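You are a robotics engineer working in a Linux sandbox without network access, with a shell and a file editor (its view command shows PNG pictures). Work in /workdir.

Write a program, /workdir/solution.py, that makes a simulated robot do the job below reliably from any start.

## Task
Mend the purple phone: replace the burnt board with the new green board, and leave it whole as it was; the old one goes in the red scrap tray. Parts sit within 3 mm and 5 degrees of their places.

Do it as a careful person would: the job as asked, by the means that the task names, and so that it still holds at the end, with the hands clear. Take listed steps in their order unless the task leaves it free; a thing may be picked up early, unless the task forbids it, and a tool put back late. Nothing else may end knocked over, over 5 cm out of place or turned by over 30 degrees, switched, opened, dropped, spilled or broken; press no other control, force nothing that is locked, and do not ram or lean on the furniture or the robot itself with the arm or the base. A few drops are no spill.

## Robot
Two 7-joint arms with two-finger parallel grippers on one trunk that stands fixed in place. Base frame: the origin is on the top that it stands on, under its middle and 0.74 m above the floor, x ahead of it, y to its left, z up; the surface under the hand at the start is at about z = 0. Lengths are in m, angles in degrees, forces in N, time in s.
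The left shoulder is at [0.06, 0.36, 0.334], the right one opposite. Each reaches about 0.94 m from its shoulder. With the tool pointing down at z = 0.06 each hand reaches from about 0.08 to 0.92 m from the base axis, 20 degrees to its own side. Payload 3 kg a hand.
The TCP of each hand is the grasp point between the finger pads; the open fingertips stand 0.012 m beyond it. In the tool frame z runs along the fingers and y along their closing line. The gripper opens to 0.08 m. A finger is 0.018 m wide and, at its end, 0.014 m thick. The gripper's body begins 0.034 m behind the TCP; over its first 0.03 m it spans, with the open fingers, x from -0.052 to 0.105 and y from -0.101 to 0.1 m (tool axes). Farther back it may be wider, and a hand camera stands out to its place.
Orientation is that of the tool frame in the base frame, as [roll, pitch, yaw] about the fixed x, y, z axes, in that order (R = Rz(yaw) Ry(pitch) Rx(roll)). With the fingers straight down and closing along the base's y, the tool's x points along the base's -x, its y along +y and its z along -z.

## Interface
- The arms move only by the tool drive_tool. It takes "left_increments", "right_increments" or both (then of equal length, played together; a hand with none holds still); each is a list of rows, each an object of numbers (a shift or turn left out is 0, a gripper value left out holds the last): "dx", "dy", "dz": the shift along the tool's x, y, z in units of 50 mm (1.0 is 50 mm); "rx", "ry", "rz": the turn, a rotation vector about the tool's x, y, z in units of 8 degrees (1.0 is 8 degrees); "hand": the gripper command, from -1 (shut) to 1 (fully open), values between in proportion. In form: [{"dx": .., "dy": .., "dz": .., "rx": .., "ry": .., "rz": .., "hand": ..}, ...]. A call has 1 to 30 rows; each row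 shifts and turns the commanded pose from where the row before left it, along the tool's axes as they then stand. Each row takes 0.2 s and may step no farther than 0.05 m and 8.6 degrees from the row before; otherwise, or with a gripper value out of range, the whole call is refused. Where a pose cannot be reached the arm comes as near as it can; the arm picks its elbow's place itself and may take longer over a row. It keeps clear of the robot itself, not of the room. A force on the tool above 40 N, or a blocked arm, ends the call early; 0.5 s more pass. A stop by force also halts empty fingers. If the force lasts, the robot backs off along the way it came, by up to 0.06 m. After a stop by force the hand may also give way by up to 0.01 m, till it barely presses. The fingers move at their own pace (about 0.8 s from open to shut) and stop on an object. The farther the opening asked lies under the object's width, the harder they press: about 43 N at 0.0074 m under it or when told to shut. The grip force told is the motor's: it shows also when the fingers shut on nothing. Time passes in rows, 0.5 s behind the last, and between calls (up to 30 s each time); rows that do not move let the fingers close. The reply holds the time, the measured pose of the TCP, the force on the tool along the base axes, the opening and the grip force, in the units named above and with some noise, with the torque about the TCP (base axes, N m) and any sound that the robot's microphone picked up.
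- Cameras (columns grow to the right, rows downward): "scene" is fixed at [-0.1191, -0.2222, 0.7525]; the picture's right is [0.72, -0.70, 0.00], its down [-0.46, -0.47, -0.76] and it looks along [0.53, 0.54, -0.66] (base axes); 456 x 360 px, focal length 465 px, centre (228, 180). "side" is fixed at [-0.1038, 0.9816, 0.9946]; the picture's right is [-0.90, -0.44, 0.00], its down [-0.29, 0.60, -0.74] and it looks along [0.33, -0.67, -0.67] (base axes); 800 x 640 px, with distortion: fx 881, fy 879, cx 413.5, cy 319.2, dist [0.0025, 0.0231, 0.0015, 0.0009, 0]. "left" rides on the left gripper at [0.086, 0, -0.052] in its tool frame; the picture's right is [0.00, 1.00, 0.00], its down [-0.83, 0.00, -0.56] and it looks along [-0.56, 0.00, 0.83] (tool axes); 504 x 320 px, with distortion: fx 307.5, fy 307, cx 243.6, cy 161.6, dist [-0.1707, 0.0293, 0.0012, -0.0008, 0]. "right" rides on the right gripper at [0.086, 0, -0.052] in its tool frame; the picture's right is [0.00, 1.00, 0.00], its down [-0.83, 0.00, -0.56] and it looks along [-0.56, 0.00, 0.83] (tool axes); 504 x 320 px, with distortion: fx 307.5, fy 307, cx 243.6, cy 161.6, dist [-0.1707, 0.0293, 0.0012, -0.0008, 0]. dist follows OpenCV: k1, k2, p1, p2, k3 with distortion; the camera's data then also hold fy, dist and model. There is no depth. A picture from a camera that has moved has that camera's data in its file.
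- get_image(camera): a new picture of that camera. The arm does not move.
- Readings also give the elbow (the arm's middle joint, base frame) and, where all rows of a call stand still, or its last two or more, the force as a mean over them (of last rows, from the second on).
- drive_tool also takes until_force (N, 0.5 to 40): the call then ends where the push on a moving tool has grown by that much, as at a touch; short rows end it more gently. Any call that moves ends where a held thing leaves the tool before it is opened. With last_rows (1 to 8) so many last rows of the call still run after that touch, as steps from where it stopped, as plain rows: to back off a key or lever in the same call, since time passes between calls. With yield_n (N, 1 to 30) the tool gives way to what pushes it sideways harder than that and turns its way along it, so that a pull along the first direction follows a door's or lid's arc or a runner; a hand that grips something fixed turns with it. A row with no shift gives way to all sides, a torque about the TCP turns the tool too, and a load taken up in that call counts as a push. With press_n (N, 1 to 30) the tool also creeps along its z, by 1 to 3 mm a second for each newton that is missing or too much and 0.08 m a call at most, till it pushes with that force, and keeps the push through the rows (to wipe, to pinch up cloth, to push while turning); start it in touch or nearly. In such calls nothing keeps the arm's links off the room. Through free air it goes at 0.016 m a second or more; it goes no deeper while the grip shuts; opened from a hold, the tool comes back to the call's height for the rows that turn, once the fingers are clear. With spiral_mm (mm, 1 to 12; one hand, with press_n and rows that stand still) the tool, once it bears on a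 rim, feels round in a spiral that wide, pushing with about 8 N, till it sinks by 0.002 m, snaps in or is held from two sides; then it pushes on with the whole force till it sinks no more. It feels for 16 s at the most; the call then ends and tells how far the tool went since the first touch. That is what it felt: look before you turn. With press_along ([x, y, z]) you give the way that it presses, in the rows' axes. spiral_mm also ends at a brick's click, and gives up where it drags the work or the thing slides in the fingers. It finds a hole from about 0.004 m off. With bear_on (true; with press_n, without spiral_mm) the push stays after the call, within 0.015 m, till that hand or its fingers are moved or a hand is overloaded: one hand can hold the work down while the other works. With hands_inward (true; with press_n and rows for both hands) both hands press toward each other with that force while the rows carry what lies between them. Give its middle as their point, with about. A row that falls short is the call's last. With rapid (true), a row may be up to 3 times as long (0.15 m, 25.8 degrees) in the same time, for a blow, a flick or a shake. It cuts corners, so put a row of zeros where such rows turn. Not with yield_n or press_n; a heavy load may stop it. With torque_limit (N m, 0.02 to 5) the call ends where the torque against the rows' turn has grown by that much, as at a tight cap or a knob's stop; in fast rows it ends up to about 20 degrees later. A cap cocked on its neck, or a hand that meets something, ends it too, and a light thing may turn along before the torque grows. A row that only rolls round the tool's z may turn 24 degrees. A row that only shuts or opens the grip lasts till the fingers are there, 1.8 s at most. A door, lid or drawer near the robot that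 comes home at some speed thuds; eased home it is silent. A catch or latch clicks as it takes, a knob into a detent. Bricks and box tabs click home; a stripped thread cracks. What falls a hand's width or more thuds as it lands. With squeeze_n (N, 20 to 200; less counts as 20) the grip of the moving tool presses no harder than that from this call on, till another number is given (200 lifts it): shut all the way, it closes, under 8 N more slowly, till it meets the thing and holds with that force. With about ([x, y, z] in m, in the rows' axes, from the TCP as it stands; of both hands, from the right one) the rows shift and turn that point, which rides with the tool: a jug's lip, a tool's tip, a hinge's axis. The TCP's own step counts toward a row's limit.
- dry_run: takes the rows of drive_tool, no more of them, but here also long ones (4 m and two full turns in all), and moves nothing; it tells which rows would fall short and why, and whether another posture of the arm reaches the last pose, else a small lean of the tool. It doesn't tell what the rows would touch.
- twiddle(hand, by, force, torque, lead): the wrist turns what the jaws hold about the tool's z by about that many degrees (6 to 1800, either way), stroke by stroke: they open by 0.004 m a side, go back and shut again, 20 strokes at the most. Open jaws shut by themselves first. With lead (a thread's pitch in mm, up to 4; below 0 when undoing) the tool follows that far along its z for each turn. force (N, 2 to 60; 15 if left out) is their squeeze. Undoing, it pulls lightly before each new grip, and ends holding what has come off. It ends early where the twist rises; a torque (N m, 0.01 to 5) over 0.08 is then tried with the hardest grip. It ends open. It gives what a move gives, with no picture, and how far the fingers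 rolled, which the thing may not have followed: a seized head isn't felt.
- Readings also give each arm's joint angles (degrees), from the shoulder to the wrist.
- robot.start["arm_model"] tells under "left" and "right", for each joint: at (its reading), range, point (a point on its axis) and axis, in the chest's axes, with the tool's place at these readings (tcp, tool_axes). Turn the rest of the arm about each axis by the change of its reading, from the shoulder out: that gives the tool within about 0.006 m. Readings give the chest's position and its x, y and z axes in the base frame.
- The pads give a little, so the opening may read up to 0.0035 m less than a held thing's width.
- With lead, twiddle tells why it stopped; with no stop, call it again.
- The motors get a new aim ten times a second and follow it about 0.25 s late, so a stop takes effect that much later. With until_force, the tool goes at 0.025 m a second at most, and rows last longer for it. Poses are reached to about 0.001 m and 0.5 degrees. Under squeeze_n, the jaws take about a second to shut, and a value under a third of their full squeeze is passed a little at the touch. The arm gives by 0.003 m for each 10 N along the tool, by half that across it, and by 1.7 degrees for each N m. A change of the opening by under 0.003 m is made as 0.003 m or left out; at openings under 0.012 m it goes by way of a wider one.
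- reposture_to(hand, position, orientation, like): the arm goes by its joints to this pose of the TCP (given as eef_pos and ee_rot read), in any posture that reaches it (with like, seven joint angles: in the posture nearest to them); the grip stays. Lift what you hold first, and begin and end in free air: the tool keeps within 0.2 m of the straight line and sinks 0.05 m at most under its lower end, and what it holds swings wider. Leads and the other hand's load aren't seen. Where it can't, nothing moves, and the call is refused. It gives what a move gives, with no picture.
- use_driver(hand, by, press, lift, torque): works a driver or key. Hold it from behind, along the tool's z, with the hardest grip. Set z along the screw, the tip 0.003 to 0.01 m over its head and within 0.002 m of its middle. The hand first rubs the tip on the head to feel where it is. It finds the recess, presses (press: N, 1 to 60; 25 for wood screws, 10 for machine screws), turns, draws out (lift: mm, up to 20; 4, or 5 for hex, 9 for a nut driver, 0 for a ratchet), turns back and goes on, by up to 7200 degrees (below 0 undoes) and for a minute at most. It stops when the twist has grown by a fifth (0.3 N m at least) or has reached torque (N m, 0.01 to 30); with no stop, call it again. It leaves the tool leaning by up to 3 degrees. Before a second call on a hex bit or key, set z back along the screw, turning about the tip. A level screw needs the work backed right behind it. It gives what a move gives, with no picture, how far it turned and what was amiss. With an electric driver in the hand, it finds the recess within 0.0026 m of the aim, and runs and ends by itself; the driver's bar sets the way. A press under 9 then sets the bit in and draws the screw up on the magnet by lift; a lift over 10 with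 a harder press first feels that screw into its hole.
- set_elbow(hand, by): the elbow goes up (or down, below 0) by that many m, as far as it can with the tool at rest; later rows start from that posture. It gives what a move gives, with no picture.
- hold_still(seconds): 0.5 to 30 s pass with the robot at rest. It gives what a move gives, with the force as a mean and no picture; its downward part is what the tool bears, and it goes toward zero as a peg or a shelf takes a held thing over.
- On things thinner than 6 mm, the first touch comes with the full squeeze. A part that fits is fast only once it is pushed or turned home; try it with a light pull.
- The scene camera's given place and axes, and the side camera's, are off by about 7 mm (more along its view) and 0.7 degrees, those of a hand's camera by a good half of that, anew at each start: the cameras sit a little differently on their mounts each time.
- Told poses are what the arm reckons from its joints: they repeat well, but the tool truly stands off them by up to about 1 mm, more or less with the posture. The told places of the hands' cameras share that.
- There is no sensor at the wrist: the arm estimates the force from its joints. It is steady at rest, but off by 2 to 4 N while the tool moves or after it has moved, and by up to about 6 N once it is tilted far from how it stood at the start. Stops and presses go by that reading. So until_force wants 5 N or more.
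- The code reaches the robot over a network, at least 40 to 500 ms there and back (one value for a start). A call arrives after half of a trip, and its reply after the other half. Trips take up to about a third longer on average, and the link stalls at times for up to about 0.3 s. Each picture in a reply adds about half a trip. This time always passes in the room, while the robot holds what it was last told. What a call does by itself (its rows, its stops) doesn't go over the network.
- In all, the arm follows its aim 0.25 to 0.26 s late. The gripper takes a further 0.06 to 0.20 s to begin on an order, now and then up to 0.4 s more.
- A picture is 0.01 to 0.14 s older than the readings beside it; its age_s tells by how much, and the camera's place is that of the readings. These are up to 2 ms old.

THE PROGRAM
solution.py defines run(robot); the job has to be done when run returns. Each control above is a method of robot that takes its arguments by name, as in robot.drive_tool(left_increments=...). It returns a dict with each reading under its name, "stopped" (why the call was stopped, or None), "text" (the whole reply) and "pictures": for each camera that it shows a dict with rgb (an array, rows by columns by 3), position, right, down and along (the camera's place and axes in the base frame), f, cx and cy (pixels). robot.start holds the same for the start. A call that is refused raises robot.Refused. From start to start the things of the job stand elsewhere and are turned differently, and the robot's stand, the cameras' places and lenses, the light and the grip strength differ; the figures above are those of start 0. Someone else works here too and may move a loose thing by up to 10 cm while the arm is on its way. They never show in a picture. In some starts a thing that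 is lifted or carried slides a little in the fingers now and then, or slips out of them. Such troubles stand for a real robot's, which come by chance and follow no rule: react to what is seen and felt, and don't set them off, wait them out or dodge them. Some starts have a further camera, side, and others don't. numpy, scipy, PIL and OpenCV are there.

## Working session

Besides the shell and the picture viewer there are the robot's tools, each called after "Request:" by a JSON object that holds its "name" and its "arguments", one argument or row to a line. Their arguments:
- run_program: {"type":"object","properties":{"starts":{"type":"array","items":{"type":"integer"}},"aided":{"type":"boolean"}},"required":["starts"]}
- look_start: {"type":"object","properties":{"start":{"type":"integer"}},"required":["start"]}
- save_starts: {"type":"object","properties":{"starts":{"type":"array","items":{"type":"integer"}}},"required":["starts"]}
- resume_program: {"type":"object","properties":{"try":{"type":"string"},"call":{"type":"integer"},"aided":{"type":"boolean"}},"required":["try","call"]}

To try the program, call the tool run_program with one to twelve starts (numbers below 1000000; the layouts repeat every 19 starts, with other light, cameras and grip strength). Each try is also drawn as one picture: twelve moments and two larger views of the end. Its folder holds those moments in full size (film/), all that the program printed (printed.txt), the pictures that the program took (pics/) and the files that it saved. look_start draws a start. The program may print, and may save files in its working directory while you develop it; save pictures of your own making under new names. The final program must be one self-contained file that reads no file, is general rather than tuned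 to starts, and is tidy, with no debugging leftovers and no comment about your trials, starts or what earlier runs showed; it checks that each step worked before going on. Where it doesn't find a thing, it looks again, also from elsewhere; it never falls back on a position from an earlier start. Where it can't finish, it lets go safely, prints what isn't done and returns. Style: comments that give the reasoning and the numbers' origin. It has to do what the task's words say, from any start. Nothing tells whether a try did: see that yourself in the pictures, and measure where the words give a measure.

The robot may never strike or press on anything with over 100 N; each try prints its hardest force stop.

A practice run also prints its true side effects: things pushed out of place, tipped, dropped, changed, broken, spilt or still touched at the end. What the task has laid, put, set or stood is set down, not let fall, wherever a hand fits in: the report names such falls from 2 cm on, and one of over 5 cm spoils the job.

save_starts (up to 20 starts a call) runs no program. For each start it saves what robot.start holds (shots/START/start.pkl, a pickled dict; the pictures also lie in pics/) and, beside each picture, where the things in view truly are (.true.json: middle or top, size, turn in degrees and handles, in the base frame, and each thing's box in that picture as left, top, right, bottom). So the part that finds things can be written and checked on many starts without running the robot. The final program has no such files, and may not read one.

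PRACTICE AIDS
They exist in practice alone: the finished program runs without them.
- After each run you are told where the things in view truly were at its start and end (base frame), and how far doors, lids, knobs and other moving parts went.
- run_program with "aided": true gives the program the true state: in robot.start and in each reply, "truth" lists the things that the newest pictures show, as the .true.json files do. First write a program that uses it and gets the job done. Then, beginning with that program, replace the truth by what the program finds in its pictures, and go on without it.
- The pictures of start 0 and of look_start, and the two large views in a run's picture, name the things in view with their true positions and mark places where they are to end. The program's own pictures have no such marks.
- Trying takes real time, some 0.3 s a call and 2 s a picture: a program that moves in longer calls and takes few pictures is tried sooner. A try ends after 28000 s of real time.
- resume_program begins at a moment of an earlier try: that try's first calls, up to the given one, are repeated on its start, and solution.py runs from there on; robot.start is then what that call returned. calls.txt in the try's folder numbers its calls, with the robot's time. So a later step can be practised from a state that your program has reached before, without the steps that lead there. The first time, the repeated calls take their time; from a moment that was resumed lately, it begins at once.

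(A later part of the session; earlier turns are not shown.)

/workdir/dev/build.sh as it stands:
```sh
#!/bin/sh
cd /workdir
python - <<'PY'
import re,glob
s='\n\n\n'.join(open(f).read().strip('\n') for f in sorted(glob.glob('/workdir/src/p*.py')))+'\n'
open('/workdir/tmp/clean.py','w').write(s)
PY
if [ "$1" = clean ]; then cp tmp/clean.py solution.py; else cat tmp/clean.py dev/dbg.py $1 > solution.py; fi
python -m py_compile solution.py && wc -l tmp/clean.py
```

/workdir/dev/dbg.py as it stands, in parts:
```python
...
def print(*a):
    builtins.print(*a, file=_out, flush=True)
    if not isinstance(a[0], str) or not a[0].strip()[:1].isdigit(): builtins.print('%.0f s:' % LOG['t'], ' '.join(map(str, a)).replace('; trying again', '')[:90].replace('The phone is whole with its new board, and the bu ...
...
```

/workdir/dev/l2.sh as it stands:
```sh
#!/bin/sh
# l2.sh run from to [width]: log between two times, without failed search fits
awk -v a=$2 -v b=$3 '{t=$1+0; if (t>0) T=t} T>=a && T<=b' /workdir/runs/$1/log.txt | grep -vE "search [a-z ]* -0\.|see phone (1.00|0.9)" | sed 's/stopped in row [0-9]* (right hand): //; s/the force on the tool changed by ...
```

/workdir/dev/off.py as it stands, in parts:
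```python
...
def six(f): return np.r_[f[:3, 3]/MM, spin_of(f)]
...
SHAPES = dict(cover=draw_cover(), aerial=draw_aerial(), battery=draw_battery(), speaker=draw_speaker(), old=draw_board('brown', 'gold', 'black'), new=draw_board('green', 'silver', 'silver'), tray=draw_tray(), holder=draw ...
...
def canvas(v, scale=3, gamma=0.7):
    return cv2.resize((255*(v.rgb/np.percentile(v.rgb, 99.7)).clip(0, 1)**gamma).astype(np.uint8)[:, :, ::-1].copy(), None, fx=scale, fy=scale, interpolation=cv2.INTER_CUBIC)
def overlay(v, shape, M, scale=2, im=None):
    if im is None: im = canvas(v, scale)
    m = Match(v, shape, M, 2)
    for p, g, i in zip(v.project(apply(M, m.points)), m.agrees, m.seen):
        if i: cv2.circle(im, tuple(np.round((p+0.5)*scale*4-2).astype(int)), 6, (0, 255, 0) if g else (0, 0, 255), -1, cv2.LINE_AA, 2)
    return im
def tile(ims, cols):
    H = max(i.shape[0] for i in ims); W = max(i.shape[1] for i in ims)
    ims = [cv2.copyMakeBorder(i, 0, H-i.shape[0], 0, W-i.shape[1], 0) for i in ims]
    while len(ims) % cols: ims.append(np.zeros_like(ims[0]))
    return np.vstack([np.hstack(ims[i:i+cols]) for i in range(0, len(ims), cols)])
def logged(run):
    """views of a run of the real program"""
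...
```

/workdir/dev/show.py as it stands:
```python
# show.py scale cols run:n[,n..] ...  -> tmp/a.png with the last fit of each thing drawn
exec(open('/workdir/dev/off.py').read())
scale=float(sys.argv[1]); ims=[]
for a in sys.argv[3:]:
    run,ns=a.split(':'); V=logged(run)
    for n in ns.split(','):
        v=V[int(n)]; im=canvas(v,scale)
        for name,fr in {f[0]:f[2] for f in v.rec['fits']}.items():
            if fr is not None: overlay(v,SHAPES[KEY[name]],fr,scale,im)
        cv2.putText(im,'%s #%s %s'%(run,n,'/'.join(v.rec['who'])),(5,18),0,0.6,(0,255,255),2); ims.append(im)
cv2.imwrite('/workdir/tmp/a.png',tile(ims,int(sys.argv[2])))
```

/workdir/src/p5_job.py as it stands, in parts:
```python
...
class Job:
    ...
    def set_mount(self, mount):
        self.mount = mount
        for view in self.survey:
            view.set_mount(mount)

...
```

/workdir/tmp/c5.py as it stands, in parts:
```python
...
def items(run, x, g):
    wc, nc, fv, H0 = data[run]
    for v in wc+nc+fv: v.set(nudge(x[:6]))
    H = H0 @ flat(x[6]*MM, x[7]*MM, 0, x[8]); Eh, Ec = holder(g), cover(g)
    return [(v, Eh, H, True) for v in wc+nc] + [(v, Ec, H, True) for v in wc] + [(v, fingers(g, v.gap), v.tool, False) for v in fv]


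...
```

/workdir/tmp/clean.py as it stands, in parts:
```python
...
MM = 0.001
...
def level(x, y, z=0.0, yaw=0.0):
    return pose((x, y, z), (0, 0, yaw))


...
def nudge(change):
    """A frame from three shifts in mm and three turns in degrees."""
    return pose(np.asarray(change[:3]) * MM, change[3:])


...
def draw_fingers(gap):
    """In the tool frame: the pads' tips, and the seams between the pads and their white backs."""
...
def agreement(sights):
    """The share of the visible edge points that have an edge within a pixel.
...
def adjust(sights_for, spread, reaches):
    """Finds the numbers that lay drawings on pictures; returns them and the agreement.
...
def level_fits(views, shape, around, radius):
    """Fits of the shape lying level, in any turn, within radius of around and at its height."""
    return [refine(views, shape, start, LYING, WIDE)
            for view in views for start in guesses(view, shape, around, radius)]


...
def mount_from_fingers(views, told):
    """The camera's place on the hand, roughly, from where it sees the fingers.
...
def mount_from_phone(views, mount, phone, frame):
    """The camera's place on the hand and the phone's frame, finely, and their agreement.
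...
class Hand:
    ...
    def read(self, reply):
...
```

Request:
{"name": "run_program", "arguments": {
  "starts": [16],
  "aided": true
}}

```text
start 16: the program ran to its end; ended at 140 s after 128 calls; force stops 0; side effects: none; picture: runs/051_start16/film.png
truly, at the start (base frame, m): new green board middle [0.166, 0.218, 0.016], turned -89.0 degrees; purple back cover middle [0.275, 0.1, 0.035], turned -90.0 degrees; scrap top [0.33, 0.255, 0.004], turned -90.0 degrees; leaflet middle [0.568, 0.176, 0.133], turned -91.0 degrees; clamped phone middle [0.279, 0.1, 0.019], turned -90.0 degrees; red scrap tray middle [0.33, 0.255, 0.01], turned -90.0 degrees
truly, at the end (base frame, m): new green board middle [0.166, 0.218, 0.016], turned -89.0 degrees; purple back cover middle [0.275, 0.1, 0.035], turned -90.0 degrees; scrap top [0.33, 0.255, 0.004], turned -90.0 degrees; red scrap tray middle [0.33, 0.255, 0.01], turned -90.0 degrees; port board rest middle [0.164, 0.218, 0.007], turned -89.0 degrees; clamped phone middle [0.279, 0.1, 0.019], turned -90.0 degrees; leaflet middle [0.568, 0.176, 0.133], turned -91.0 degrees
77 s: place [180.0 0.0 0.2 yaw -0.0 tilt 0.0] [ 34.6  14.   24.1 138.9  26.7  48.2  37.4]
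81 s: place [180.0 -50.0 0.2 yaw -0.0 tilt 0.0] [ 31.3   8.1  24.  146.7  28.8  47.5  31.9]
84 s: place [180.0 80.0 0.2 yaw -0.0 tilt 0.0] [ 41.1  22.6  22.4 126.2  24.1  49.4  44.4]
89 s: place [290.0 -50.0 0.2 yaw -0.0 tilt 0.0] [ 36.3   5.4  19.4 150.7  13.2  30.5  44.1]
92 s: place [290.0 80.0 0.2 yaw -0.0 tilt 0.0] [ 45.8  19.8  17.4 129.5   4.9  36.2  58.4]
97 s: place [180.0 -180.0 0.2 yaw -0.0 tilt 0.0] [ 25.5  -5.   17.8 162.8  28.4  49.1  18.7]
102 s: place [180.0 210.0 0.2 yaw -0.0 tilt 0.0] [51.  38.7 19.2 99.3 18.6 57.2 55.2]
108 s: place [290.0 -180.0 0.2 yaw -0.0 tilt 0.0] [ 29.2  -8.   15.5 167.4  19.2  28.6  26.8]
112 s: place [400.0 -50.0 0.2 yaw -0.0 tilt 0.0] [ 32.5  14.4  12.2 136.6   6.3  36.9  39.5]
116 s: place [290.0 210.0 0.2 yaw -0.0 tilt 0.0] [ 56.2  35.6  13.1 102.2   2.4  46.8  65.7]
121 s: place [400.0 80.0 0.2 yaw -0.0 tilt 0.0] [ 42.4  27.1  11.6 116.3   4.   43.2  49.9]
126 s: place [400.0 -180.0 0.2 yaw -0.0 tilt 0.0] [ 23.6   4.    8.5 151.8   8.4  32.9  24.6]
131 s: place [400.0 210.0 0.2 yaw -0.0 tilt 0.0] [49.7 43.2 12.  88.2  0.6 54.2 58.8]
135 s: place [180.0 340.0 0.2 yaw -0.0 tilt 0.0] [59.8 64.6 20.2 53.4 10.2 74.6 67. ]
139 s: place [290.0 340.0 0.2 yaw -0.0 tilt 0.0] [ 50.1  65.3  38.4  59.  -27.1  67.6  81.4]
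```

```bash
cd /workdir; dev/build.sh
```

```text
1529 tmp/clean.py
```

Request:
{"name": "run_program", "arguments": {
  "starts": [400,401,402,403,404,405,406,407,408,409,410,411],
  "aided": true
}}

```text
start 400: the program ran to its end; ended at 309 s after 285 calls; force stops 0; side effects: none; picture: runs/052_start400/film.png
truly, at the start (base frame, m): new green board middle [0.255, 0.213, 0.016], turned -77.0 degrees; purple back cover middle [0.325, 0.05, 0.035], turned -90.0 degrees; scrap top [0.38, 0.205, 0.004], turned -90.0 degrees; leaflet middle [0.562, -0.013, 0.133], turned -86.0 degrees; red scrap tray middle [0.38, 0.205, 0.01], turned -90.0 degrees; clamped phone middle [0.329, 0.05, 0.019], turned -90.0 degrees; port board rest middle [0.253, 0.212, 0.007], turned -77.0 degrees
truly, at the end (base frame, m): new green board middle [0.278, 0.048, 0.034], turned -89.0 degrees; purple back cover middle [0.322, 0.049, 0.035], turned -89.0 degrees; burnt board middle [0.381, 0.206, 0.007], turned -90.0 degrees; scrap top [0.38, 0.206, 0.004], turned -90.0 degrees; clamped phone middle [0.326, 0.049, 0.019], turned -89.0 degrees; red scrap tray middle [0.38, 0.206, 0.01], turned -90.0 degrees; port board rest middle [0.253, 0.212, 0.007], turned -77.0 degrees; leaflet middle [0.562, -0.013, 0.133], turned -86.0 degrees; green battery cell middle [0.324, -0.355, 0.013], turned -90.0 degrees; green battery cell middle [0.286, -0.355, 0.013], turned -90.0 degrees; green battery cell middle [0.362, -0.355, 0.013], turned -90.0 degrees; white cell rest middle [0.305, -0.355, 0.003], turned -90.0 degrees
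304 s: OK

start 401: the program ran to its end; ended at 425 s after 384 calls; force stops 0; side effects: none; picture: runs/052_start401/film.png
truly, at the start (base frame, m): new green board middle [0.246, 0.309, 0.016], turned -95.0 degrees; purple back cover middle [0.325, 0.15, 0.035], turned -90.0 degrees; scrap top [0.38, 0.305, 0.004], turned -90.0 degrees; leaflet middle [0.591, 0.198, 0.133], turned -95.0 degrees; red scrap tray middle [0.38, 0.305, 0.01], turned -90.0 degrees; clamped phone middle [0.329, 0.15, 0.019], turned -90.0 degrees; port board rest middle [0.243, 0.309, 0.007], turned -95.0 degrees
truly, at the end (base frame, m): new green board middle [0.28, 0.146, 0.034], turned -89.0 degrees; purple back cover middle [0.324, 0.147, 0.035], turned -89.0 degrees; burnt board middle [0.381, 0.306, 0.007], turned -90.0 degrees; scrap top [0.38, 0.306, 0.004], turned -90.0 degrees; clamped phone middle [0.328, 0.147, 0.019], turned -89.0 degrees; red scrap tray middle [0.38, 0.306, 0.01], turned -90.0 degrees; port board rest middle [0.243, 0.309, 0.007], turned -95.0 degrees; leaflet middle [0.591, 0.198, 0.133], turned -95.0 degrees; green battery cell middle [0.324, -0.255, 0.013], turned -90.0 degrees; green battery cell middle [0.362, -0.255, 0.013], turned -90.0 degrees; white cell rest middle [0.305, -0.255, 0.003], turned -90.0 degrees
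182 s: new board: it has to be gripped anew
233 s: new board: it does not lie in its seat
420 s: OK

start 402: the program ran to its end; ended at 530 s after 413 calls; force stops 3, the hardest at 40 N; side effects: none; picture: runs/052_start402/film.png
truly, at the start (base frame, m): new green board middle [0.234, 0.17, 0.016], turned -102.0 degrees; purple back cover middle [0.325, 0.05, 0.035], turned -90.0 degrees; scrap top [0.38, 0.205, 0.004], turned -90.0 degrees; leaflet middle [0.564, 0.005, 0.133], turned -97.0 degrees; red scrap tray middle [0.38, 0.205, 0.01], turned -90.0 degrees; port board rest middle [0.232, 0.171, 0.007], turned -102.0 degrees; leaflet middle [0.619, -0.53, 0.133], turned -90.0 degrees
truly, at the end (base frame, m): new green board middle [0.278, 0.039, 0.034], turned -88.0 degrees; purple back cover middle [0.322, 0.041, 0.035], turned -88.0 degrees; burnt board middle [0.381, 0.206, 0.007], turned -90.0 degrees; scrap top [0.38, 0.206, 0.004], turned -90.0 degrees; clamped phone middle [0.326, 0.041, 0.019], turned -88.0 degrees; port board rest middle [0.232, 0.171, 0.007], turned -102.0 degrees; leaflet middle [0.564, 0.005, 0.133], turned -97.0 degrees; red scrap tray middle [0.38, 0.206, 0.01], turned -90.0 degrees; green battery cell middle [0.324, -0.355, 0.013], turned -90.0 degrees; green battery cell middle [0.286, -0.355, 0.013], turned -90.0 degrees; white cell rest middle [0.305, -0.355, 0.003], turned -90.0 degrees; green battery cell middle [0.248, -0.355, 0.013], turned -90.0 degrees
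58 s: LIMIT ['lay_aside', 'set_down']
151 s: LIMIT ['shift', 'take']
151 s: burnt board: stopped in row 1 (right hand): the force on the tool passed its limit at 40 N
276 s: LIMIT ['shift', 'take']
276 s: battery: stopped in row 1 (right hand): the force on the tool passed its limit at 40 N (th
390 s: back cover: it has to be gripped anew
459 s: back cover: it has to be gripped anew
525 s: OK

start 403: the program ran to its end; ended at 478 s after 334 calls; force stops 0; side effects: none; picture: runs/052_start403/film.png
truly, at the start (base frame, m): new green board middle [0.312, 0.246, 0.016], turned -60.0 degrees; purple back cover middle [0.325, 0.05, 0.035], turned -90.0 degrees; scrap top [0.165, 0.187, 0.004], turned 65.0 degrees; leaflet middle [0.561, 0.028, 0.133], turned -88.0 degrees; clamped phone middle [0.329, 0.05, 0.019], turned -90.0 degrees; green battery cell middle [0.362, -0.355, 0.013], turned -90.0 degrees; port board rest middle [0.31, 0.244, 0.007], turned -60.0 degrees; green battery cell middle [0.324, -0.355, 0.013], turned -90.0 degrees; white cell rest middle [0.305, -0.355, 0.003], turned -90.0 degrees
truly, at the end (base frame, m): new green board middle [0.281, 0.049, 0.034], turned -89.0 degrees; purple back cover middle [0.325, 0.049, 0.035], turned -89.0 degrees; burnt board middle [0.165, 0.187, 0.007], turned -115.0 degrees; scrap top [0.165, 0.187, 0.004], turned 65.0 degrees; clamped phone middle [0.329, 0.049, 0.019], turned -89.0 degrees; leaflet middle [0.561, 0.028, 0.133], turned -88.0 degrees; port board rest middle [0.31, 0.244, 0.007], turned -60.0 degrees; red scrap tray middle [0.165, 0.187, 0.01], turned 65.0 degrees; green battery cell middle [0.324, -0.355, 0.013], turned -90.0 degrees; green battery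 cell middle [0.286, -0.355, 0.013], turned -90.0 degrees; green battery cell middle [0.362, -0.355, 0.013], turned -90.0 degrees; white cell rest middle [0.305, -0.355, 0.003], turned -90.0 degrees; green battery cell middle [0.248, -0.355, 0.013], turned -90.0 degrees
318 s: battery: it left the fingers
472 s: OK

start 404: the program ran to its end; ended at 466 s after 311 calls; force stops 0; side effects: none; picture: runs/052_start404/film.png
truly, at the start (base frame, m): new green board middle [0.271, 0.258, 0.016], turned -74.0 degrees; purple back cover middle [0.325, 0.05, 0.035], turned -90.0 degrees; scrap top [0.38, 0.205, 0.004], turned -90.0 degrees; leaflet middle [0.595, 0.101, 0.133], turned -82.0 degrees; red scrap tray middle [0.38, 0.205, 0.01], turned -90.0 degrees; port board rest middle [0.269, 0.257, 0.007], turned -74.0 degrees
truly, at the end (base frame, m): new green board middle [0.281, 0.049, 0.034], turned -90.0 degrees; purple back cover middle [0.325, 0.05, 0.035], turned -90.0 degrees; burnt board middle [0.381, 0.206, 0.007], turned -90.0 degrees; scrap top [0.38, 0.205, 0.004], turned -90.0 degrees; clamped phone middle [0.329, 0.05, 0.019], turned -90.0 degrees; red scrap tray middle [0.38, 0.205, 0.01], turned -90.0 degrees; port board rest middle [0.269, 0.257, 0.007], turned -74.0 degrees; leaflet middle [0.595, 0.101, 0.133], turned -82.0 degrees; green battery cell middle [0.324, -0.355, 0.013], turned -90.0 degrees; green battery cell middle [0.286, -0.355, 0.013], turned -90.0 degrees; green battery cell middle [0.362, -0.355, 0.013], turned -90.0 degrees
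131 s: battery: it left the fingers
461 s: OK

start 405: the program ran to its end; ended at 325 s after 282 calls; force stops 0; side effects: none; picture: runs/052_start405/film.png
truly, at the start (base frame, m): new green board middle [0.292, 0.257, 0.016], turned -103.0 degrees; purple back cover middle [0.325, 0.05, 0.035], turned -90.0 degrees; scrap top [0.38, 0.205, 0.004], turned -90.0 degrees; leaflet middle [0.581, 0.138, 0.133], turned -86.0 degrees; red scrap tray middle [0.38, 0.205, 0.01], turned -90.0 degrees; port board rest middle [0.29, 0.257, 0.007], turned -103.0 degrees; clamped phone middle [0.329, 0.05, 0.019], turned -90.0 degrees
truly, at the end (base frame, m): new green board middle [0.28, 0.049, 0.034], turned -90.0 degrees; purple back cover middle [0.324, 0.049, 0.035], turned -90.0 degrees; burnt board middle [0.381, 0.207, 0.007], turned -90.0 degrees; scrap top [0.38, 0.206, 0.004], turned -90.0 degrees; clamped phone middle [0.328, 0.049, 0.019], turned -90.0 degrees; red scrap tray middle [0.38, 0.206, 0.01], turned -90.0 degrees; port board rest middle [0.29, 0.257, 0.007], turned -103.0 degrees; leaflet middle [0.581, 0.138, 0.133], turned -86.0 degrees; green battery cell middle [0.324, -0.355, 0.013], turned -90.0 degrees; green battery cell middle [0.286, -0.355, 0.013], turned -90.0 degrees; green battery cell middle [0.362, -0.355, 0.013], turned -90.0 degrees; white cell rest middle [0.305, -0.355, 0.003], turned -90.0 degrees
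320 s: OK

start 406: the program ran to its end; ended at 403 s after 305 calls; force stops 0; side effects: none; picture: runs/052_start406/film.png
truly, at the start (base frame, m): new green board middle [0.231, 0.19, 0.016], turned -52.0 degrees; purple back cover middle [0.325, 0.05, 0.035], turned -90.0 degrees; scrap top [0.38, 0.205, 0.004], turned -90.0 degrees; leaflet middle [0.571, -0.005, 0.133], turned -84.0 degrees; red scrap tray middle [0.38, 0.205, 0.01], turned -90.0 degrees; clamped phone middle [0.329, 0.05, 0.019], turned -90.0 degrees; port board rest middle [0.229, 0.188, 0.007], turned -52.0 degrees
truly, at the end (base frame, m): new green board middle [0.28, 0.048, 0.034], turned -89.0 degrees; purple back cover middle [0.324, 0.048, 0.035], turned -89.0 degrees; burnt board middle [0.381, 0.206, 0.007], turned -90.0 degrees; scrap top [0.38, 0.206, 0.004], turned -90.0 degrees; clamped phone middle [0.328, 0.048, 0.019], turned -89.0 degrees; red scrap tray middle [0.38, 0.206, 0.01], turned -90.0 degrees; port board rest middle [0.229, 0.188, 0.007], turned -52.0 degrees; leaflet middle [0.571, -0.005, 0.133], turned -84.0 degrees; green battery cell middle [0.324, -0.355, 0.013], turned -90.0 degrees; green battery cell middle [0.286, -0.355, 0.013], turned -90.0 degrees; white cell rest middle [0.305, -0.355, 0.003], turned -90.0 degrees
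397 s: OK

start 407: the program ran to its end; ended at 377 s after 320 calls; force stops 0; side effects: none; picture: runs/052_start407/film.png
truly, at the start (base frame, m): new green board middle [0.248, 0.197, 0.016], turned -56.0 degrees; purple back cover middle [0.325, 0.05, 0.035], turned -90.0 degrees; scrap top [0.38, 0.205, 0.004], turned -90.0 degrees; leaflet middle [0.583, -0.022, 0.133], turned -84.0 degrees; red scrap tray middle [0.38, 0.205, 0.01], turned -90.0 degrees; clamped phone middle [0.329, 0.05, 0.019], turned -90.0 degrees; port board rest middle [0.246, 0.196, 0.007], turned -56.0 degrees; green battery cell middle [0.362, -0.355, 0.013], turned -90.0 degrees
truly, at the end (base frame, m): new green board middle [0.28, 0.049, 0.034], turned -89.0 degrees; purple back cover middle [0.324, 0.049, 0.035], turned -90.0 degrees; burnt board middle [0.382, 0.205, 0.007], turned -90.0 degrees; scrap top [0.38, 0.205, 0.004], turned -90.0 degrees; clamped phone middle [0.328, 0.049, 0.019], turned -90.0 degrees; red scrap tray middle [0.38, 0.205, 0.01], turned -90.0 degrees; port board rest middle [0.246, 0.196, 0.007], turned -56.0 degrees; leaflet middle [0.583, -0.022, 0.133], turned -84.0 degrees; green battery cell middle [0.324, -0.355, 0.013], turned -90.0 degrees; green battery cell middle [0.286, -0.355, 0.013], turned -90.0 degrees; green battery cell middle [0.362, -0.355, 0.013], turned -90.0 degrees; white cell rest middle [0.305, -0.355, 0.003], turned -90.0 degrees; green battery cell middle [0.248, -0.355, 0.013], turned -90.0 degrees
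372 s: OK

start 408: the program ran to its end; ended at 324 s after 300 calls; force stops 0; side effects: none; picture: runs/052_start408/film.png
truly, at the start (base frame, m): new green board middle [0.258, 0.213, 0.016], turned -67.0 degrees; purple back cover middle [0.325, 0.05, 0.035], turned -90.0 degrees; scrap top [0.38, 0.205, 0.004], turned -90.0 degrees; leaflet middle [0.58, 0.109, 0.133], turned -88.0 degrees; clamped phone middle [0.329, 0.05, 0.019], turned -90.0 degrees; red scrap tray middle [0.38, 0.205, 0.01], turned -90.0 degrees
truly, at the end (base frame, m): new green board middle [0.281, 0.05, 0.034], turned -89.0 degrees; purple back cover middle [0.325, 0.05, 0.035], turned -90.0 degrees; burnt board middle [0.38, 0.207, 0.007], turned -90.0 degrees; scrap top [0.38, 0.207, 0.004], turned -90.0 degrees; clamped phone middle [0.329, 0.05, 0.019], turned -90.0 degrees; red scrap tray middle [0.38, 0.207, 0.01], turned -90.0 degrees; port board rest middle [0.255, 0.212, 0.007], turned -67.0 degrees; leaflet middle [0.58, 0.109, 0.133], turned -88.0 degrees
319 s: OK

start 409: the program ran to its end; ended at 351 s after 286 calls; force stops 0; side effects: none; picture: runs/052_start409/film.png
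truly, at the start (base frame, m): new green board middle [0.223, 0.186, 0.016], turned -122.0 degrees; purple back cover middle [0.325, 0.05, 0.035], turned -90.0 degrees; scrap top [0.38, 0.205, 0.004], turned -90.0 degrees; leaflet middle [0.578, -0.042, 0.133], turned -80.0 degrees; clamped phone middle [0.329, 0.05, 0.019], turned -90.0 degrees; red scrap tray middle [0.38, 0.205, 0.01], turned -90.0 degrees; port board rest middle [0.221, 0.187, 0.007], turned -122.0 degrees; green battery cell middle [0.362, -0.355, 0.013], turned -90.0 degrees
truly, at the end (base frame, m): new green board middle [0.281, 0.049, 0.034], turned -90.0 degrees; purple back cover middle [0.325, 0.049, 0.035], turned -90.0 degrees; burnt board middle [0.381, 0.206, 0.007], turned -90.0 degrees; scrap top [0.38, 0.205, 0.004], turned -90.0 degrees; clamped phone middle [0.329, 0.05, 0.019], turned -90.0 degrees; red scrap tray middle [0.38, 0.205, 0.01], turned -90.0 degrees; port board rest middle [0.221, 0.187, 0.007], turned -122.0 degrees; leaflet middle [0.578, -0.042, 0.133], turned -80.0 degrees; green battery cell middle [0.324, -0.355, 0.013], turned -90.0 degrees; green battery cell middle [0.286, -0.355, 0.013], turned -90.0 degrees; green battery cell middle [0.362, -0.355, 0.013], turned -90.0 degrees
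346 s: OK

start 410: the program ran to its end; ended at 95 s after 93 calls; force stops 0; side effects: none; picture: runs/052_start410/film.png
truly, at the start (base frame, m): new green board middle [0.245, 0.229, 0.016], turned -94.0 degrees; purple back cover middle [0.325, 0.05, 0.035], turned -90.0 degrees; scrap top [0.371, 0.175, 0.004], turned -170.0 degrees; leaflet middle [0.57, -0.023, 0.133], turned -97.0 degrees; clamped phone middle [0.329, 0.05, 0.019], turned -90.0 degrees; red scrap tray middle [0.371, 0.175, 0.01], turned -170.0 degrees
truly, at the end (base frame, m): new green board middle [0.245, 0.229, 0.016], turned -94.0 degrees; purple back cover middle [0.325, 0.05, 0.035], turned -90.0 degrees; scrap top [0.371, 0.175, 0.004], turned -170.0 degrees; green battery cell middle [0.248, -0.355, 0.013], turned -90.0 degrees; green battery cell middle [0.286, -0.355, 0.013], turned -90.0 degrees; clamped phone middle [0.329, 0.05, 0.019], turned -90.0 degrees; green battery cell middle [0.324, -0.355, 0.013], turned -90.0 degrees; white cell rest middle [0.305, -0.355, 0.003], turned -90.0 degrees; green battery cell middle [0.362, -0.355, 0.013], turned -90.0 degrees; leaflet middle [0.57, -0.023, 0.133], turned -97.0 degrees; red scrap tray middle [0.371, 0.175, 0.01], turned -170.0 degrees; port board rest middle [0.242, 0.229, 0.007], turned -94.0 degrees; orange bank shell middle [0.315, -0.53, 0.006], turned -90.0 degrees
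90 s: Stopped: the phone was not found. Not done: find the phone, the tray and the new board; ta

start 411: the program ran to its end; ended at 416 s after 279 calls; force stops 0; side effects: none; picture: runs/052_start411/film.png
truly, at the start (base frame, m): new green board middle [0.247, 0.19, 0.016], turned -89.0 degrees; purple back cover middle [0.325, 0.05, 0.035], turned -90.0 degrees; scrap top [0.38, 0.205, 0.004], turned -90.0 degrees; leaflet middle [0.594, 0.144, 0.133], turned -83.0 degrees; red scrap tray middle [0.38, 0.205, 0.01], turned -90.0 degrees; clamped phone middle [0.329, 0.05, 0.019], turned -90.0 degrees
truly, at the end (base frame, m): new green board middle [0.28, 0.048, 0.034], turned -89.0 degrees; purple back cover middle [0.324, 0.049, 0.035], turned -89.0 degrees; burnt board middle [0.381, 0.205, 0.007], turned -90.0 degrees; scrap top [0.38, 0.205, 0.004], turned -90.0 degrees; clamped phone middle [0.328, 0.049, 0.019], turned -90.0 degrees; port board rest middle [0.245, 0.19, 0.007], turned -89.0 degrees; red scrap tray middle [0.38, 0.205, 0.01], turned -90.0 degrees; leaflet middle [0.594, 0.144, 0.133], turned -83.0 degrees; green battery cell middle [0.324, -0.355, 0.013], turned -90.0 degrees; green battery cell middle [0.286, -0.355, 0.013], turned -90.0 degrees; green battery cell middle [0.362, -0.355, 0.013], turned -90.0 degrees; white cell rest middle [0.305, -0.355, 0.003], turned -90.0 degrees
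410 s: OK
```

```bash
cd /workdir; cut -c1-200 runs/052_start410/log.txt | head -40; echo; dev/l2.sh 052_start402 50 62 220; dev/l2.sh 052_start402 138 160 220; dev/l2.sh 052_start402 268 280 220; python dev/show.py 1.5 2 052_start410:1,2,3,4
```

```text
  16.0   #1 get_ready search phone -0.63 [318.1 41.8 0.0 yaw -0.2 tilt 0.0] d  T ([0.329, 0.05, 0.019], 0.0, 0)
  16.0   #2 get_ready search phone -0.57 [318.7 37.5 0.1 yaw -0.6 tilt 0.0] d  T ([0.329, 0.05, 0.019], 0.0, 0)
  16.0   #3 get_ready search phone -0.65 [318.8 47.6 -0.0 yaw -0.4 tilt 0.0] d  T ([0.329, 0.05, 0.019], 0.0, 0)
  16.0 HUNT phone
  23.6   #4 get_ready/find/hunt/search search phone -0.38 [316.9 42.8 0.4 yaw -0.9 tilt 0.0] d  T ([0.329, 0.05, 0.019], 0.0, 0)
  27.7   #6 get_ready/find/hunt/search search phone -0.32 [320.7 44.7 0.1 yaw 180.0 tilt 0.0] d  T ([0.329, 0.05, 0.019], 0.0, 0)
  31.6   #8 get_ready/find/hunt/search search phone -0.43 [319.8 43.8 0.3 yaw -0.7 tilt 0.0] d  T ([0.329, 0.05, 0.019], 0.0, 0)
  36.2   #10 get_ready/find/hunt/search search phone -0.15 [333.2 161.5 -0.1 yaw 0.6 tilt 0.0] d  T ([0.329, 0.05, 0.019], 0.0, 0)
  40.3   #12 get_ready/find/hunt/search search phone -0.09 [348.6 283.5 -0.0 yaw 178.3 tilt 0.0] d  T ([0.329, 0.05, 0.019], 0.0, 0)
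  44.9   #14 get_ready/find/hunt/search search phone -0.12 [144.5 10.9 0.0 yaw -90.2 tilt 0.0] d  T ([0.329, 0.05, 0.019], 0.0, 0)
  50.0   #16 get_ready/find/hunt/search search phone -0.26 [327.6 43.0 0.1 yaw -0.9 tilt 0.0] d  T ([0.329, 0.05, 0.019], 0.0, 0)
  54.1   #18 get_ready/find/hunt/search search phone -0.37 [320.4 46.4 0.3 yaw 0.1 tilt 0.0] d  T ([0.329, 0.05, 0.019], 0.0, 0)
  58.7   #20 get_ready/find/hunt/search search phone -0.13 [267.8 284.7 0.0 yaw 179.1 tilt 0.0] d  T ([0.329, 0.05, 0.019], 0.0, 0)
  58.7     dry: right hand would fall short: row 2 (row 2: the arm is stretched; short by 0.051 m and 10.0 degrees; no clear posture reaches the last pose from here; it does with the tool turned by [3
  63.1   #22 get_ready/find/hunt/search search phone -0.16 [290.7 288.3 -0.1 yaw 179.6 tilt 0.0] d  T ([0.329, 0.05, 0.019], 0.0, 0)
  69.6   #24 get_ready/find/hunt/search search phone -0.12 [144.9 -81.9 0.0 yaw -90.2 tilt 0.0] d  T ([0.329, 0.05, 0.019], 0.0, 0)
  75.1   #26 get_ready/find/hunt/search search phone -0.10 [273.0 293.3 0.0 yaw -0.2 tilt 0.0] d  T ([0.329, 0.05, 0.019], 0.0, 0)
  82.5   #28 get_ready/find/hunt/search search phone -0.08 [356.8 -136.3 0.0 yaw 179.6 tilt 0.0] d  T ([0.329, 0.05, 0.019], 0.0, 0)
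  86.5   #30 get_ready/find/hunt/search search phone -0.12 [267.9 -105.2 0.0 yaw -90.3 tilt 0.0] d  T ([0.329, 0.05, 0.019], 0.0, 0)
  90.5   #32 get_ready/find/hunt/search search phone -0.17 [271.0 -109.2 -0.0 yaw -90.3 tilt 0.0] d  T ([0.329, 0.05, 0.019], 0.0, 0)
Stopped: the phone was not found. Not done: find the phone, the tray and the new board; take off the back cover; take off the aerial; take off the battery; take off the speaker; scrap the burnt board;

 53.0 #11 lay_aside/carry see back cover -0.51 [377.4 -166.9 41.6 yaw -1.5 tilt 3.4] d T ([0.376, -0.166, 0.048], 0.0, 0)
LIMIT ['lay_aside', 'set_down']
 58.4 stop: the force on the tool passed its limit at 40 N (the readin [380.0 -164.9 12.5 yaw -0.0 tilt 0.0] F [0.4 2. 1.2] gap 0.0575
 58.4 release at [380.0 -164.9 12.5 yaw -0.0 tilt 0.0] part-seat [ 51.9 -212.7 -28.9 -0. -0. 0.1] hold [ 0. -0. 0. -0. -0. 0.]
 141.6 #27 lay_aside/set_down see speaker 1.00 [270.3 -79.2 -2.3 yaw -0.9 tilt 0.0] T ([0.268, -0.077, 0.002], -1.0, 0)
 141.6 TAKE burnt board
 150.9 heard: pop -> open 5
LIMIT ['shift', 'take']
 150.9 stop: the force on the tool passed its limit at 40 N (the reading [274.8 40.4 44.1 yaw 1.0 tilt 0.0] F [-0.5 1.3 -0.6] gap 0.0449
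burnt board: the force on the tool passed its limit at 40 N (the readings are from after the stop); the commanded pose is now the measured one; trying again
 152.0 heard: snap -> open 4
 153.1 TAKE burnt board
 274.5 #50 see battery 1.00 [390.1 -79.5 -2.8 yaw 0.1 tilt 0.0] T ([0.387, -0.077, 0.003], 0.0, 0)
LIMIT ['shift', 'take']
 275.9 stop: the force on the tool passed its limit at 40 N (the reading [389.9 -80.1 12.2 yaw 0.1 tilt 0.2] F [ 0.4 -0.3 1.7] gap 0.0476
battery: the force on the tool passed its limit at 40 N (the readings are from after the stop); the commanded pose is now the measured one; trying again
 278.8 HUNT battery
```

View /workdir/tmp/a.png

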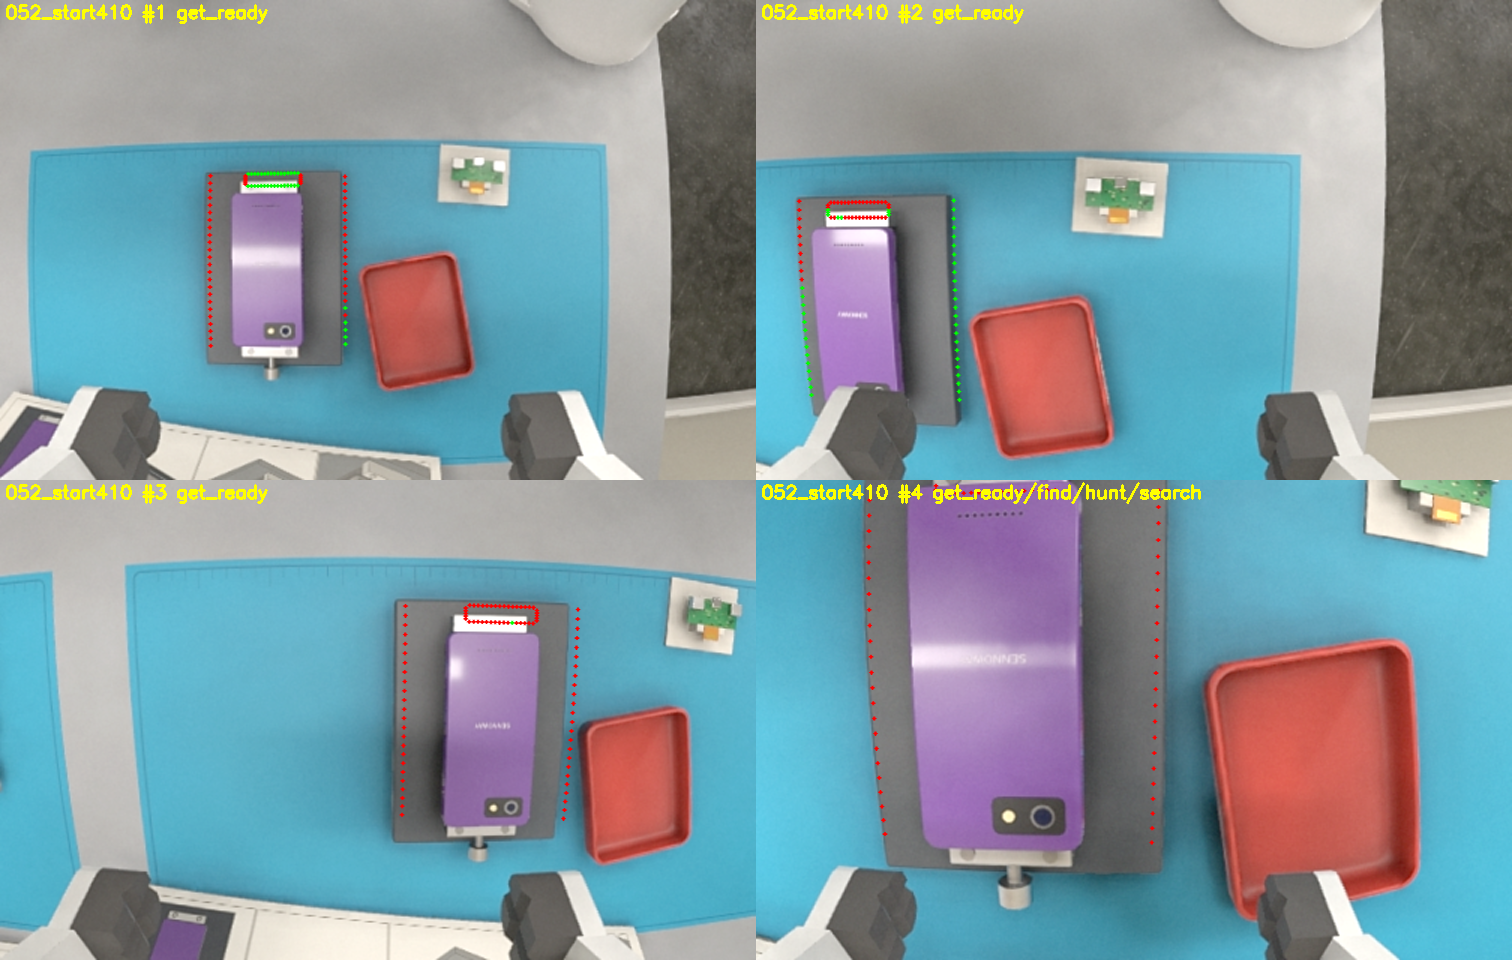

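```bash
cd /workdir; grep -H "mount \[" runs/052_*/log.txt | cut -c1-150; head -12 runs/052_start402/log.txt | cut -c1-180
cat > dev/m1.py <<'EOF'
exec(open('/workdir/dev/off.py').read())
import json
run=sys.argv[1]
V=logged(run)
told=V[1].mount
S=[V[i] for i in (1,2,3)]
m=mount_from_fingers(S,told)
for v in S: v.set_mount(m)
print('rough',six(inv(told)@m), agreement([(v,draw_fingers(v.gap),v.tool) for v in S]))
print({k:x for k,x in S[0].lens.items() if k!='rgb'})
ims=[]
for v in S[:2]:
    im=canvas(v,3); overlay(v,draw_fingers(v.gap),v.tool,3,im); ims.append(im[-300:])
fr=max(level_fits([S[0]],SHAPES['phone'],level(0.31,0.12),0.32),key=score_of)
print(six(fr[0]),fr[1])
mm,f,s=mount_from_phone(S,m,SHAPES['phone'],fr[0]); print('fine',six(inv(told)@mm),six(f),s)
cv2.imwrite('/workdir/tmp/a.png',tile(ims,1))
EOF
python dev/m1.py 052_start402; python dev/m1.py 052_start410
```

```text
runs/052_start400/log.txt:  26.6     mount [ 0.7 -1.4  1.9  0.  -0.1 -0.2] [325.3 50.1 0.4 yaw 0.0 tilt 0.0]
runs/052_start401/log.txt:  26.2     mount [ 6.3 -0.4  0.1  0.2 -0.  -0.3] [325.1 149.8 0.2 yaw 0.1 tilt 0.0]
runs/052_start402/log.txt:  29.9     mount [ 3.9 -1.9  8.5  0.4  0.  -0. ] [327.5 48.0 -2.3 yaw -0.0 tilt 0.0]
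runs/052_start403/log.txt:  34.5     mount [ 1.4 -0.4  6.7  0.1  0.2  0.3] [324.3 49.7 -0.6 yaw 0.0 tilt 0.0]
runs/052_start404/log.txt:  37.4     mount [ 4.6  2.   5.1 -0.3  0.5 -0.1] [325.1 50.1 -0.4 yaw -0.2 tilt 0.0]
runs/052_start405/log.txt:  29.9     mount [-2.2  0.8  1.2 -0.1  0.1 -0.1] [325.3 49.8 -0.1 yaw -0.0 tilt 0.0]
runs/052_start406/log.txt:  34.0     mount [ 3.1  0.6  3.5  0.1 -0.  -0.5] [324.4 49.9 -0.4 yaw 0.1 tilt 0.0]
runs/052_start407/log.txt:  31.0     mount [-4.7 -1.7  4.8 -0.2 -0.2 -0.1] [324.5 50.1 -0.1 yaw 0.2 tilt 0.0]
runs/052_start408/log.txt:  27.5     mount [-4.2 -0.7  6.3  0.2 -0.1 -0.1] [324.4 50.2 -0.4 yaw 0.1 tilt 0.0]
runs/052_start409/log.txt:  30.1     mount [ 4.3 -2.9  5.4  0.1 -0.1  0.2] [325.3 49.6 0.1 yaw 0.0 tilt 0.0]
runs/052_start411/log.txt:  36.8     mount [-1.6 -1.1 -3.3  0.1  0.1  0.3] [324.9 49.9 0.1 yaw 0.1 tilt 0.0]
  17.6   #1 get_ready search phone 0.79 [327.8 48.6 -0.1 yaw 0.0 tilt 0.0] d  T ([0.329, 0.05, 0.019], 0.0, 0)
  17.6 CALIBRATE
  29.9     mount [ 3.9 -1.9  8.5  0.4  0.  -0. ] [327.5 48.0 -2.3 yaw -0.0 tilt 0.0]
  29.9 MAP_MAT
  29.9     leaflet 0.455
  29.9   #1 get_ready search scrap tray 1.00 [380.2 202.7 -2.3 yaw -0.1 tilt 0.0] d  T ([0.38, 0.205, 0.01], 0.0, 0)
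  29.9   #1 get_ready search new board 0.97 [227.7 169.8 11.2 yaw -11.8 tilt 0.0] d  T ([0.234, 0.17, 0.016], -12.0, 0)
  29.9 TAKE back cover
  39.7   #8 take/approach see phone 0.93 [328.3 47.9 -2.3 yaw -0.0 tilt 0.0] d [ 0.7 -0.1 -0.1  0.   0.   0. ] T ([0.329, 0.05, 0.019], 0.0, 0)
  44.7   #9 take/approach see phone 0.92 [328.3 47.8 -2.2 yaw -0.1 tilt 0.0] d [ 0.  -0.1  0.1  0.   0.  -0. ] T ([0.329, 0.05, 0.019], 0.0, 0)
  48.9     heard: pop -> open 1
  49.8   #10 take see back cover -0.48 [326.6 46.2 39.8 yaw -1.7 tilt 3.9] d  T ([0.325, 0.048, 0.047], 0.0, 0)
rough [ 3.98 -2.59  8.67  0.    0.    0.01] 0.8461538461538461
{'position': array([0.31, 0.12, 0.41]), 'right': array([0.01, 1.  , 0.  ]), 'down': array([ 1.  , -0.01, -0.01]), 'along': array([-0.01,  0.  , -1.  ]), 'f': 307.5, 'cx': 243.6, 'cy': 161.6, 'fy': 307.0, 'dist': array([-0.17,  0.03,  0.  , -0.  ,  0.  ]), 'model': 'radial', 'age_s': 0.029}
[327.79  48.61  -0.11  -0.    -0.     0.02] 0.7864077669902912
fine [ 3.62 -2.09  8.36  0.34  0.2  -0.04] [326.26  48.56  -2.83  -0.    -0.     0.02] 0.8486646884272997
rough [ 4.65 -5.42 -5.34  0.    0.01  0.21] 0.6153846153846154
{'position': array([0.31, 0.12, 0.41]), 'right': array([0.01, 1.  , 0.  ]), 'down': array([ 1.  , -0.01, -0.01]), 'along': array([-0.01,  0.  , -1.  ]), 'f': 307.5, 'cx': 243.6, 'cy': 161.6, 'fy': 307.0, 'dist': array([-0.17,  0.03,  0.  , -0.  ,  0.  ]), 'model': 'radial', 'age_s': 0.026}
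[318.06  41.83   0.    -0.    -0.    -0.16] 0.6310679611650486
fine [ 4.83 -4.78 -3.92  0.1   0.23  0.18] [319.27  45.12   5.58  -0.    -0.    -0.26] 0.7705882352941177
```

View /workdir/tmp/a.png

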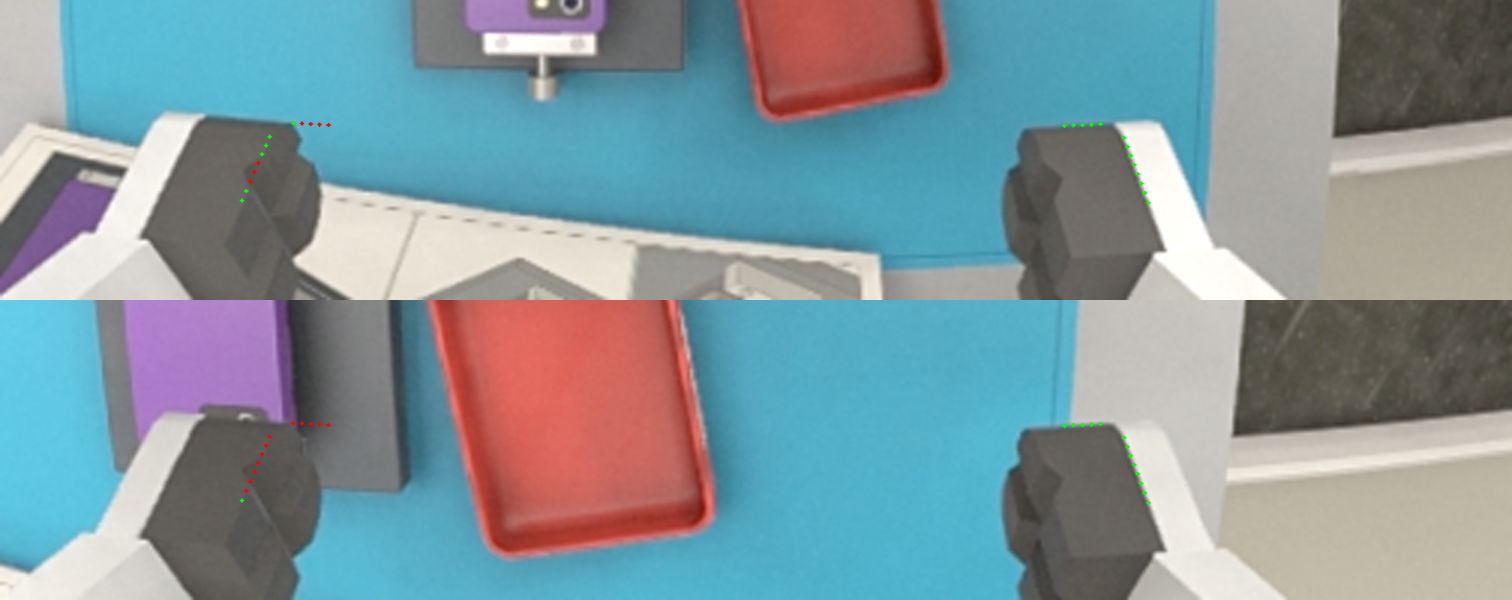

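```bash
cd /workdir; cat > dev/m2.py <<'EOF'
exec(open('/workdir/dev/off.py').read())
def fit(views, told, starts, stop=0.95):
    fingers = [draw_fingers(view.gap) for view in views]
    res=[]
    for st in starts:
        start = told @ level(*np.multiply(st,MM))
        def sights(change):
            for view in views: view.set_mount(start @ nudge(change))
            return [(view, shape, view.tool) for view, shape in zip(views, fingers)]
        change, score = adjust(sights, (5, 5, 10, 0.1, 0.1, 0.4), (20, 14, 10, 6, 4, 2))
        res.append((score, six(inv(told)@start@nudge(change)), st))
        if score>=stop: break
    return res
if __name__=='__main__':
  for run in sys.argv[1:]:
    V=logged(run); told=V[1].mount; S=[V[i] for i in (1,2,3)]
    t=time.time(); res=fit(S,told,list(itertools.product((0,-6,6),(0,-6,6),(0,-10,10,-20,20))),2); print(run,time.time()-t)
    for r in sorted(res,key=lambda r:-r[0])[:14]: print('  %.2f'%r[0],r[1],r[2])
EOF
python dev/m2.py 052_start402 052_start410
```

```text
052_start402 0.8385603427886963
  1.00 [ 6.22 -3.84  5.08  0.01  0.    0.02] (6, 0, 0)
  1.00 [ 6.22 -3.84  5.08  0.    0.    0.02] (6, 0, 10)
  1.00 [ 6.22 -3.85  5.08  0.    0.    0.02] (6, -6, 0)
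  1.00 [ 6.21 -3.85  5.08  0.    0.    0.02] (6, -6, -10)
  1.00 [ 6.22 -3.85  5.09  0.    0.    0.02] (6, -6, 10)
  0.85 [ 3.98 -2.59  8.67  0.    0.    0.01] (0, -6, 10)
  0.76 [ 3.23 -2.16  9.89  0.    0.   -0.  ] (0, 0, 10)
  0.65 [ -4.61 -12.16 -18.09   0.01   0.01   0.16] (-6, -6, -20)
  0.64 [ 1.83 -7.23 -4.33  0.01  0.    0.1 ] (0, 0, 0)
  0.64 [ 1.82 -7.23 -4.35  0.01  0.    0.1 ] (0, 0, -10)
  0.64 [ 1.82 -7.24 -4.34  0.    0.    0.1 ] (0, -6, 0)
  0.64 [ 1.82 -7.26 -4.36  0.    0.01  0.11] (0, -6, -10)
  0.64 [ 1.81 -7.25 -4.37  0.    0.01  0.1 ] (0, -6, -20)
  0.64 [ -4.58 -12.18 -18.06   0.01   0.01   0.19] (-6, -6, -10)
052_start410 0.8176729679107666
  1.00 [ 8.77 -2.12  4.18  0.    0.01  0.11] (6, 0, 0)
  1.00 [ 8.77 -2.12  4.18  0.    0.01  0.11] (6, 0, 10)
  1.00 [ 8.77 -2.13  4.18 -0.    0.01  0.11] (6, -6, 0)
  1.00 [ 8.77 -2.13  4.18 -0.    0.01  0.11] (6, -6, 10)
  0.62 [ 4.65 -5.42 -5.34  0.    0.01  0.21] (0, 0, -10)
  0.60 [ 4.51 -5.5  -5.63  0.    0.01  0.19] (0, -6, -20)
  0.60 [ 4.59 -5.48 -5.52  0.    0.    0.22] (6, 0, -10)
  0.60 [ 4.56 -5.51 -5.59  0.    0.    0.22] (6, -6, -20)
  0.59 [ 4.53 -5.5  -5.59 -0.    0.01  0.19] (0, -6, 0)
  0.59 [ 4.75 -5.38 -5.17  0.    0.    0.23] (6, -6, -10)
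  0.55 [ 3.6   0.55 12.34  0.    0.    0.01] (0, 6, 10)
  0.55 [ 3.63  0.53 12.32 -0.   -0.    0.01] (6, 0, 20)
  0.54 [ 3.57  0.54 12.37 -0.    0.   -0.01] (0, 0, 10)
  0.54 [ -0.17  -8.89 -16.05   0.     0.     0.01] (0, -6, -10)
```

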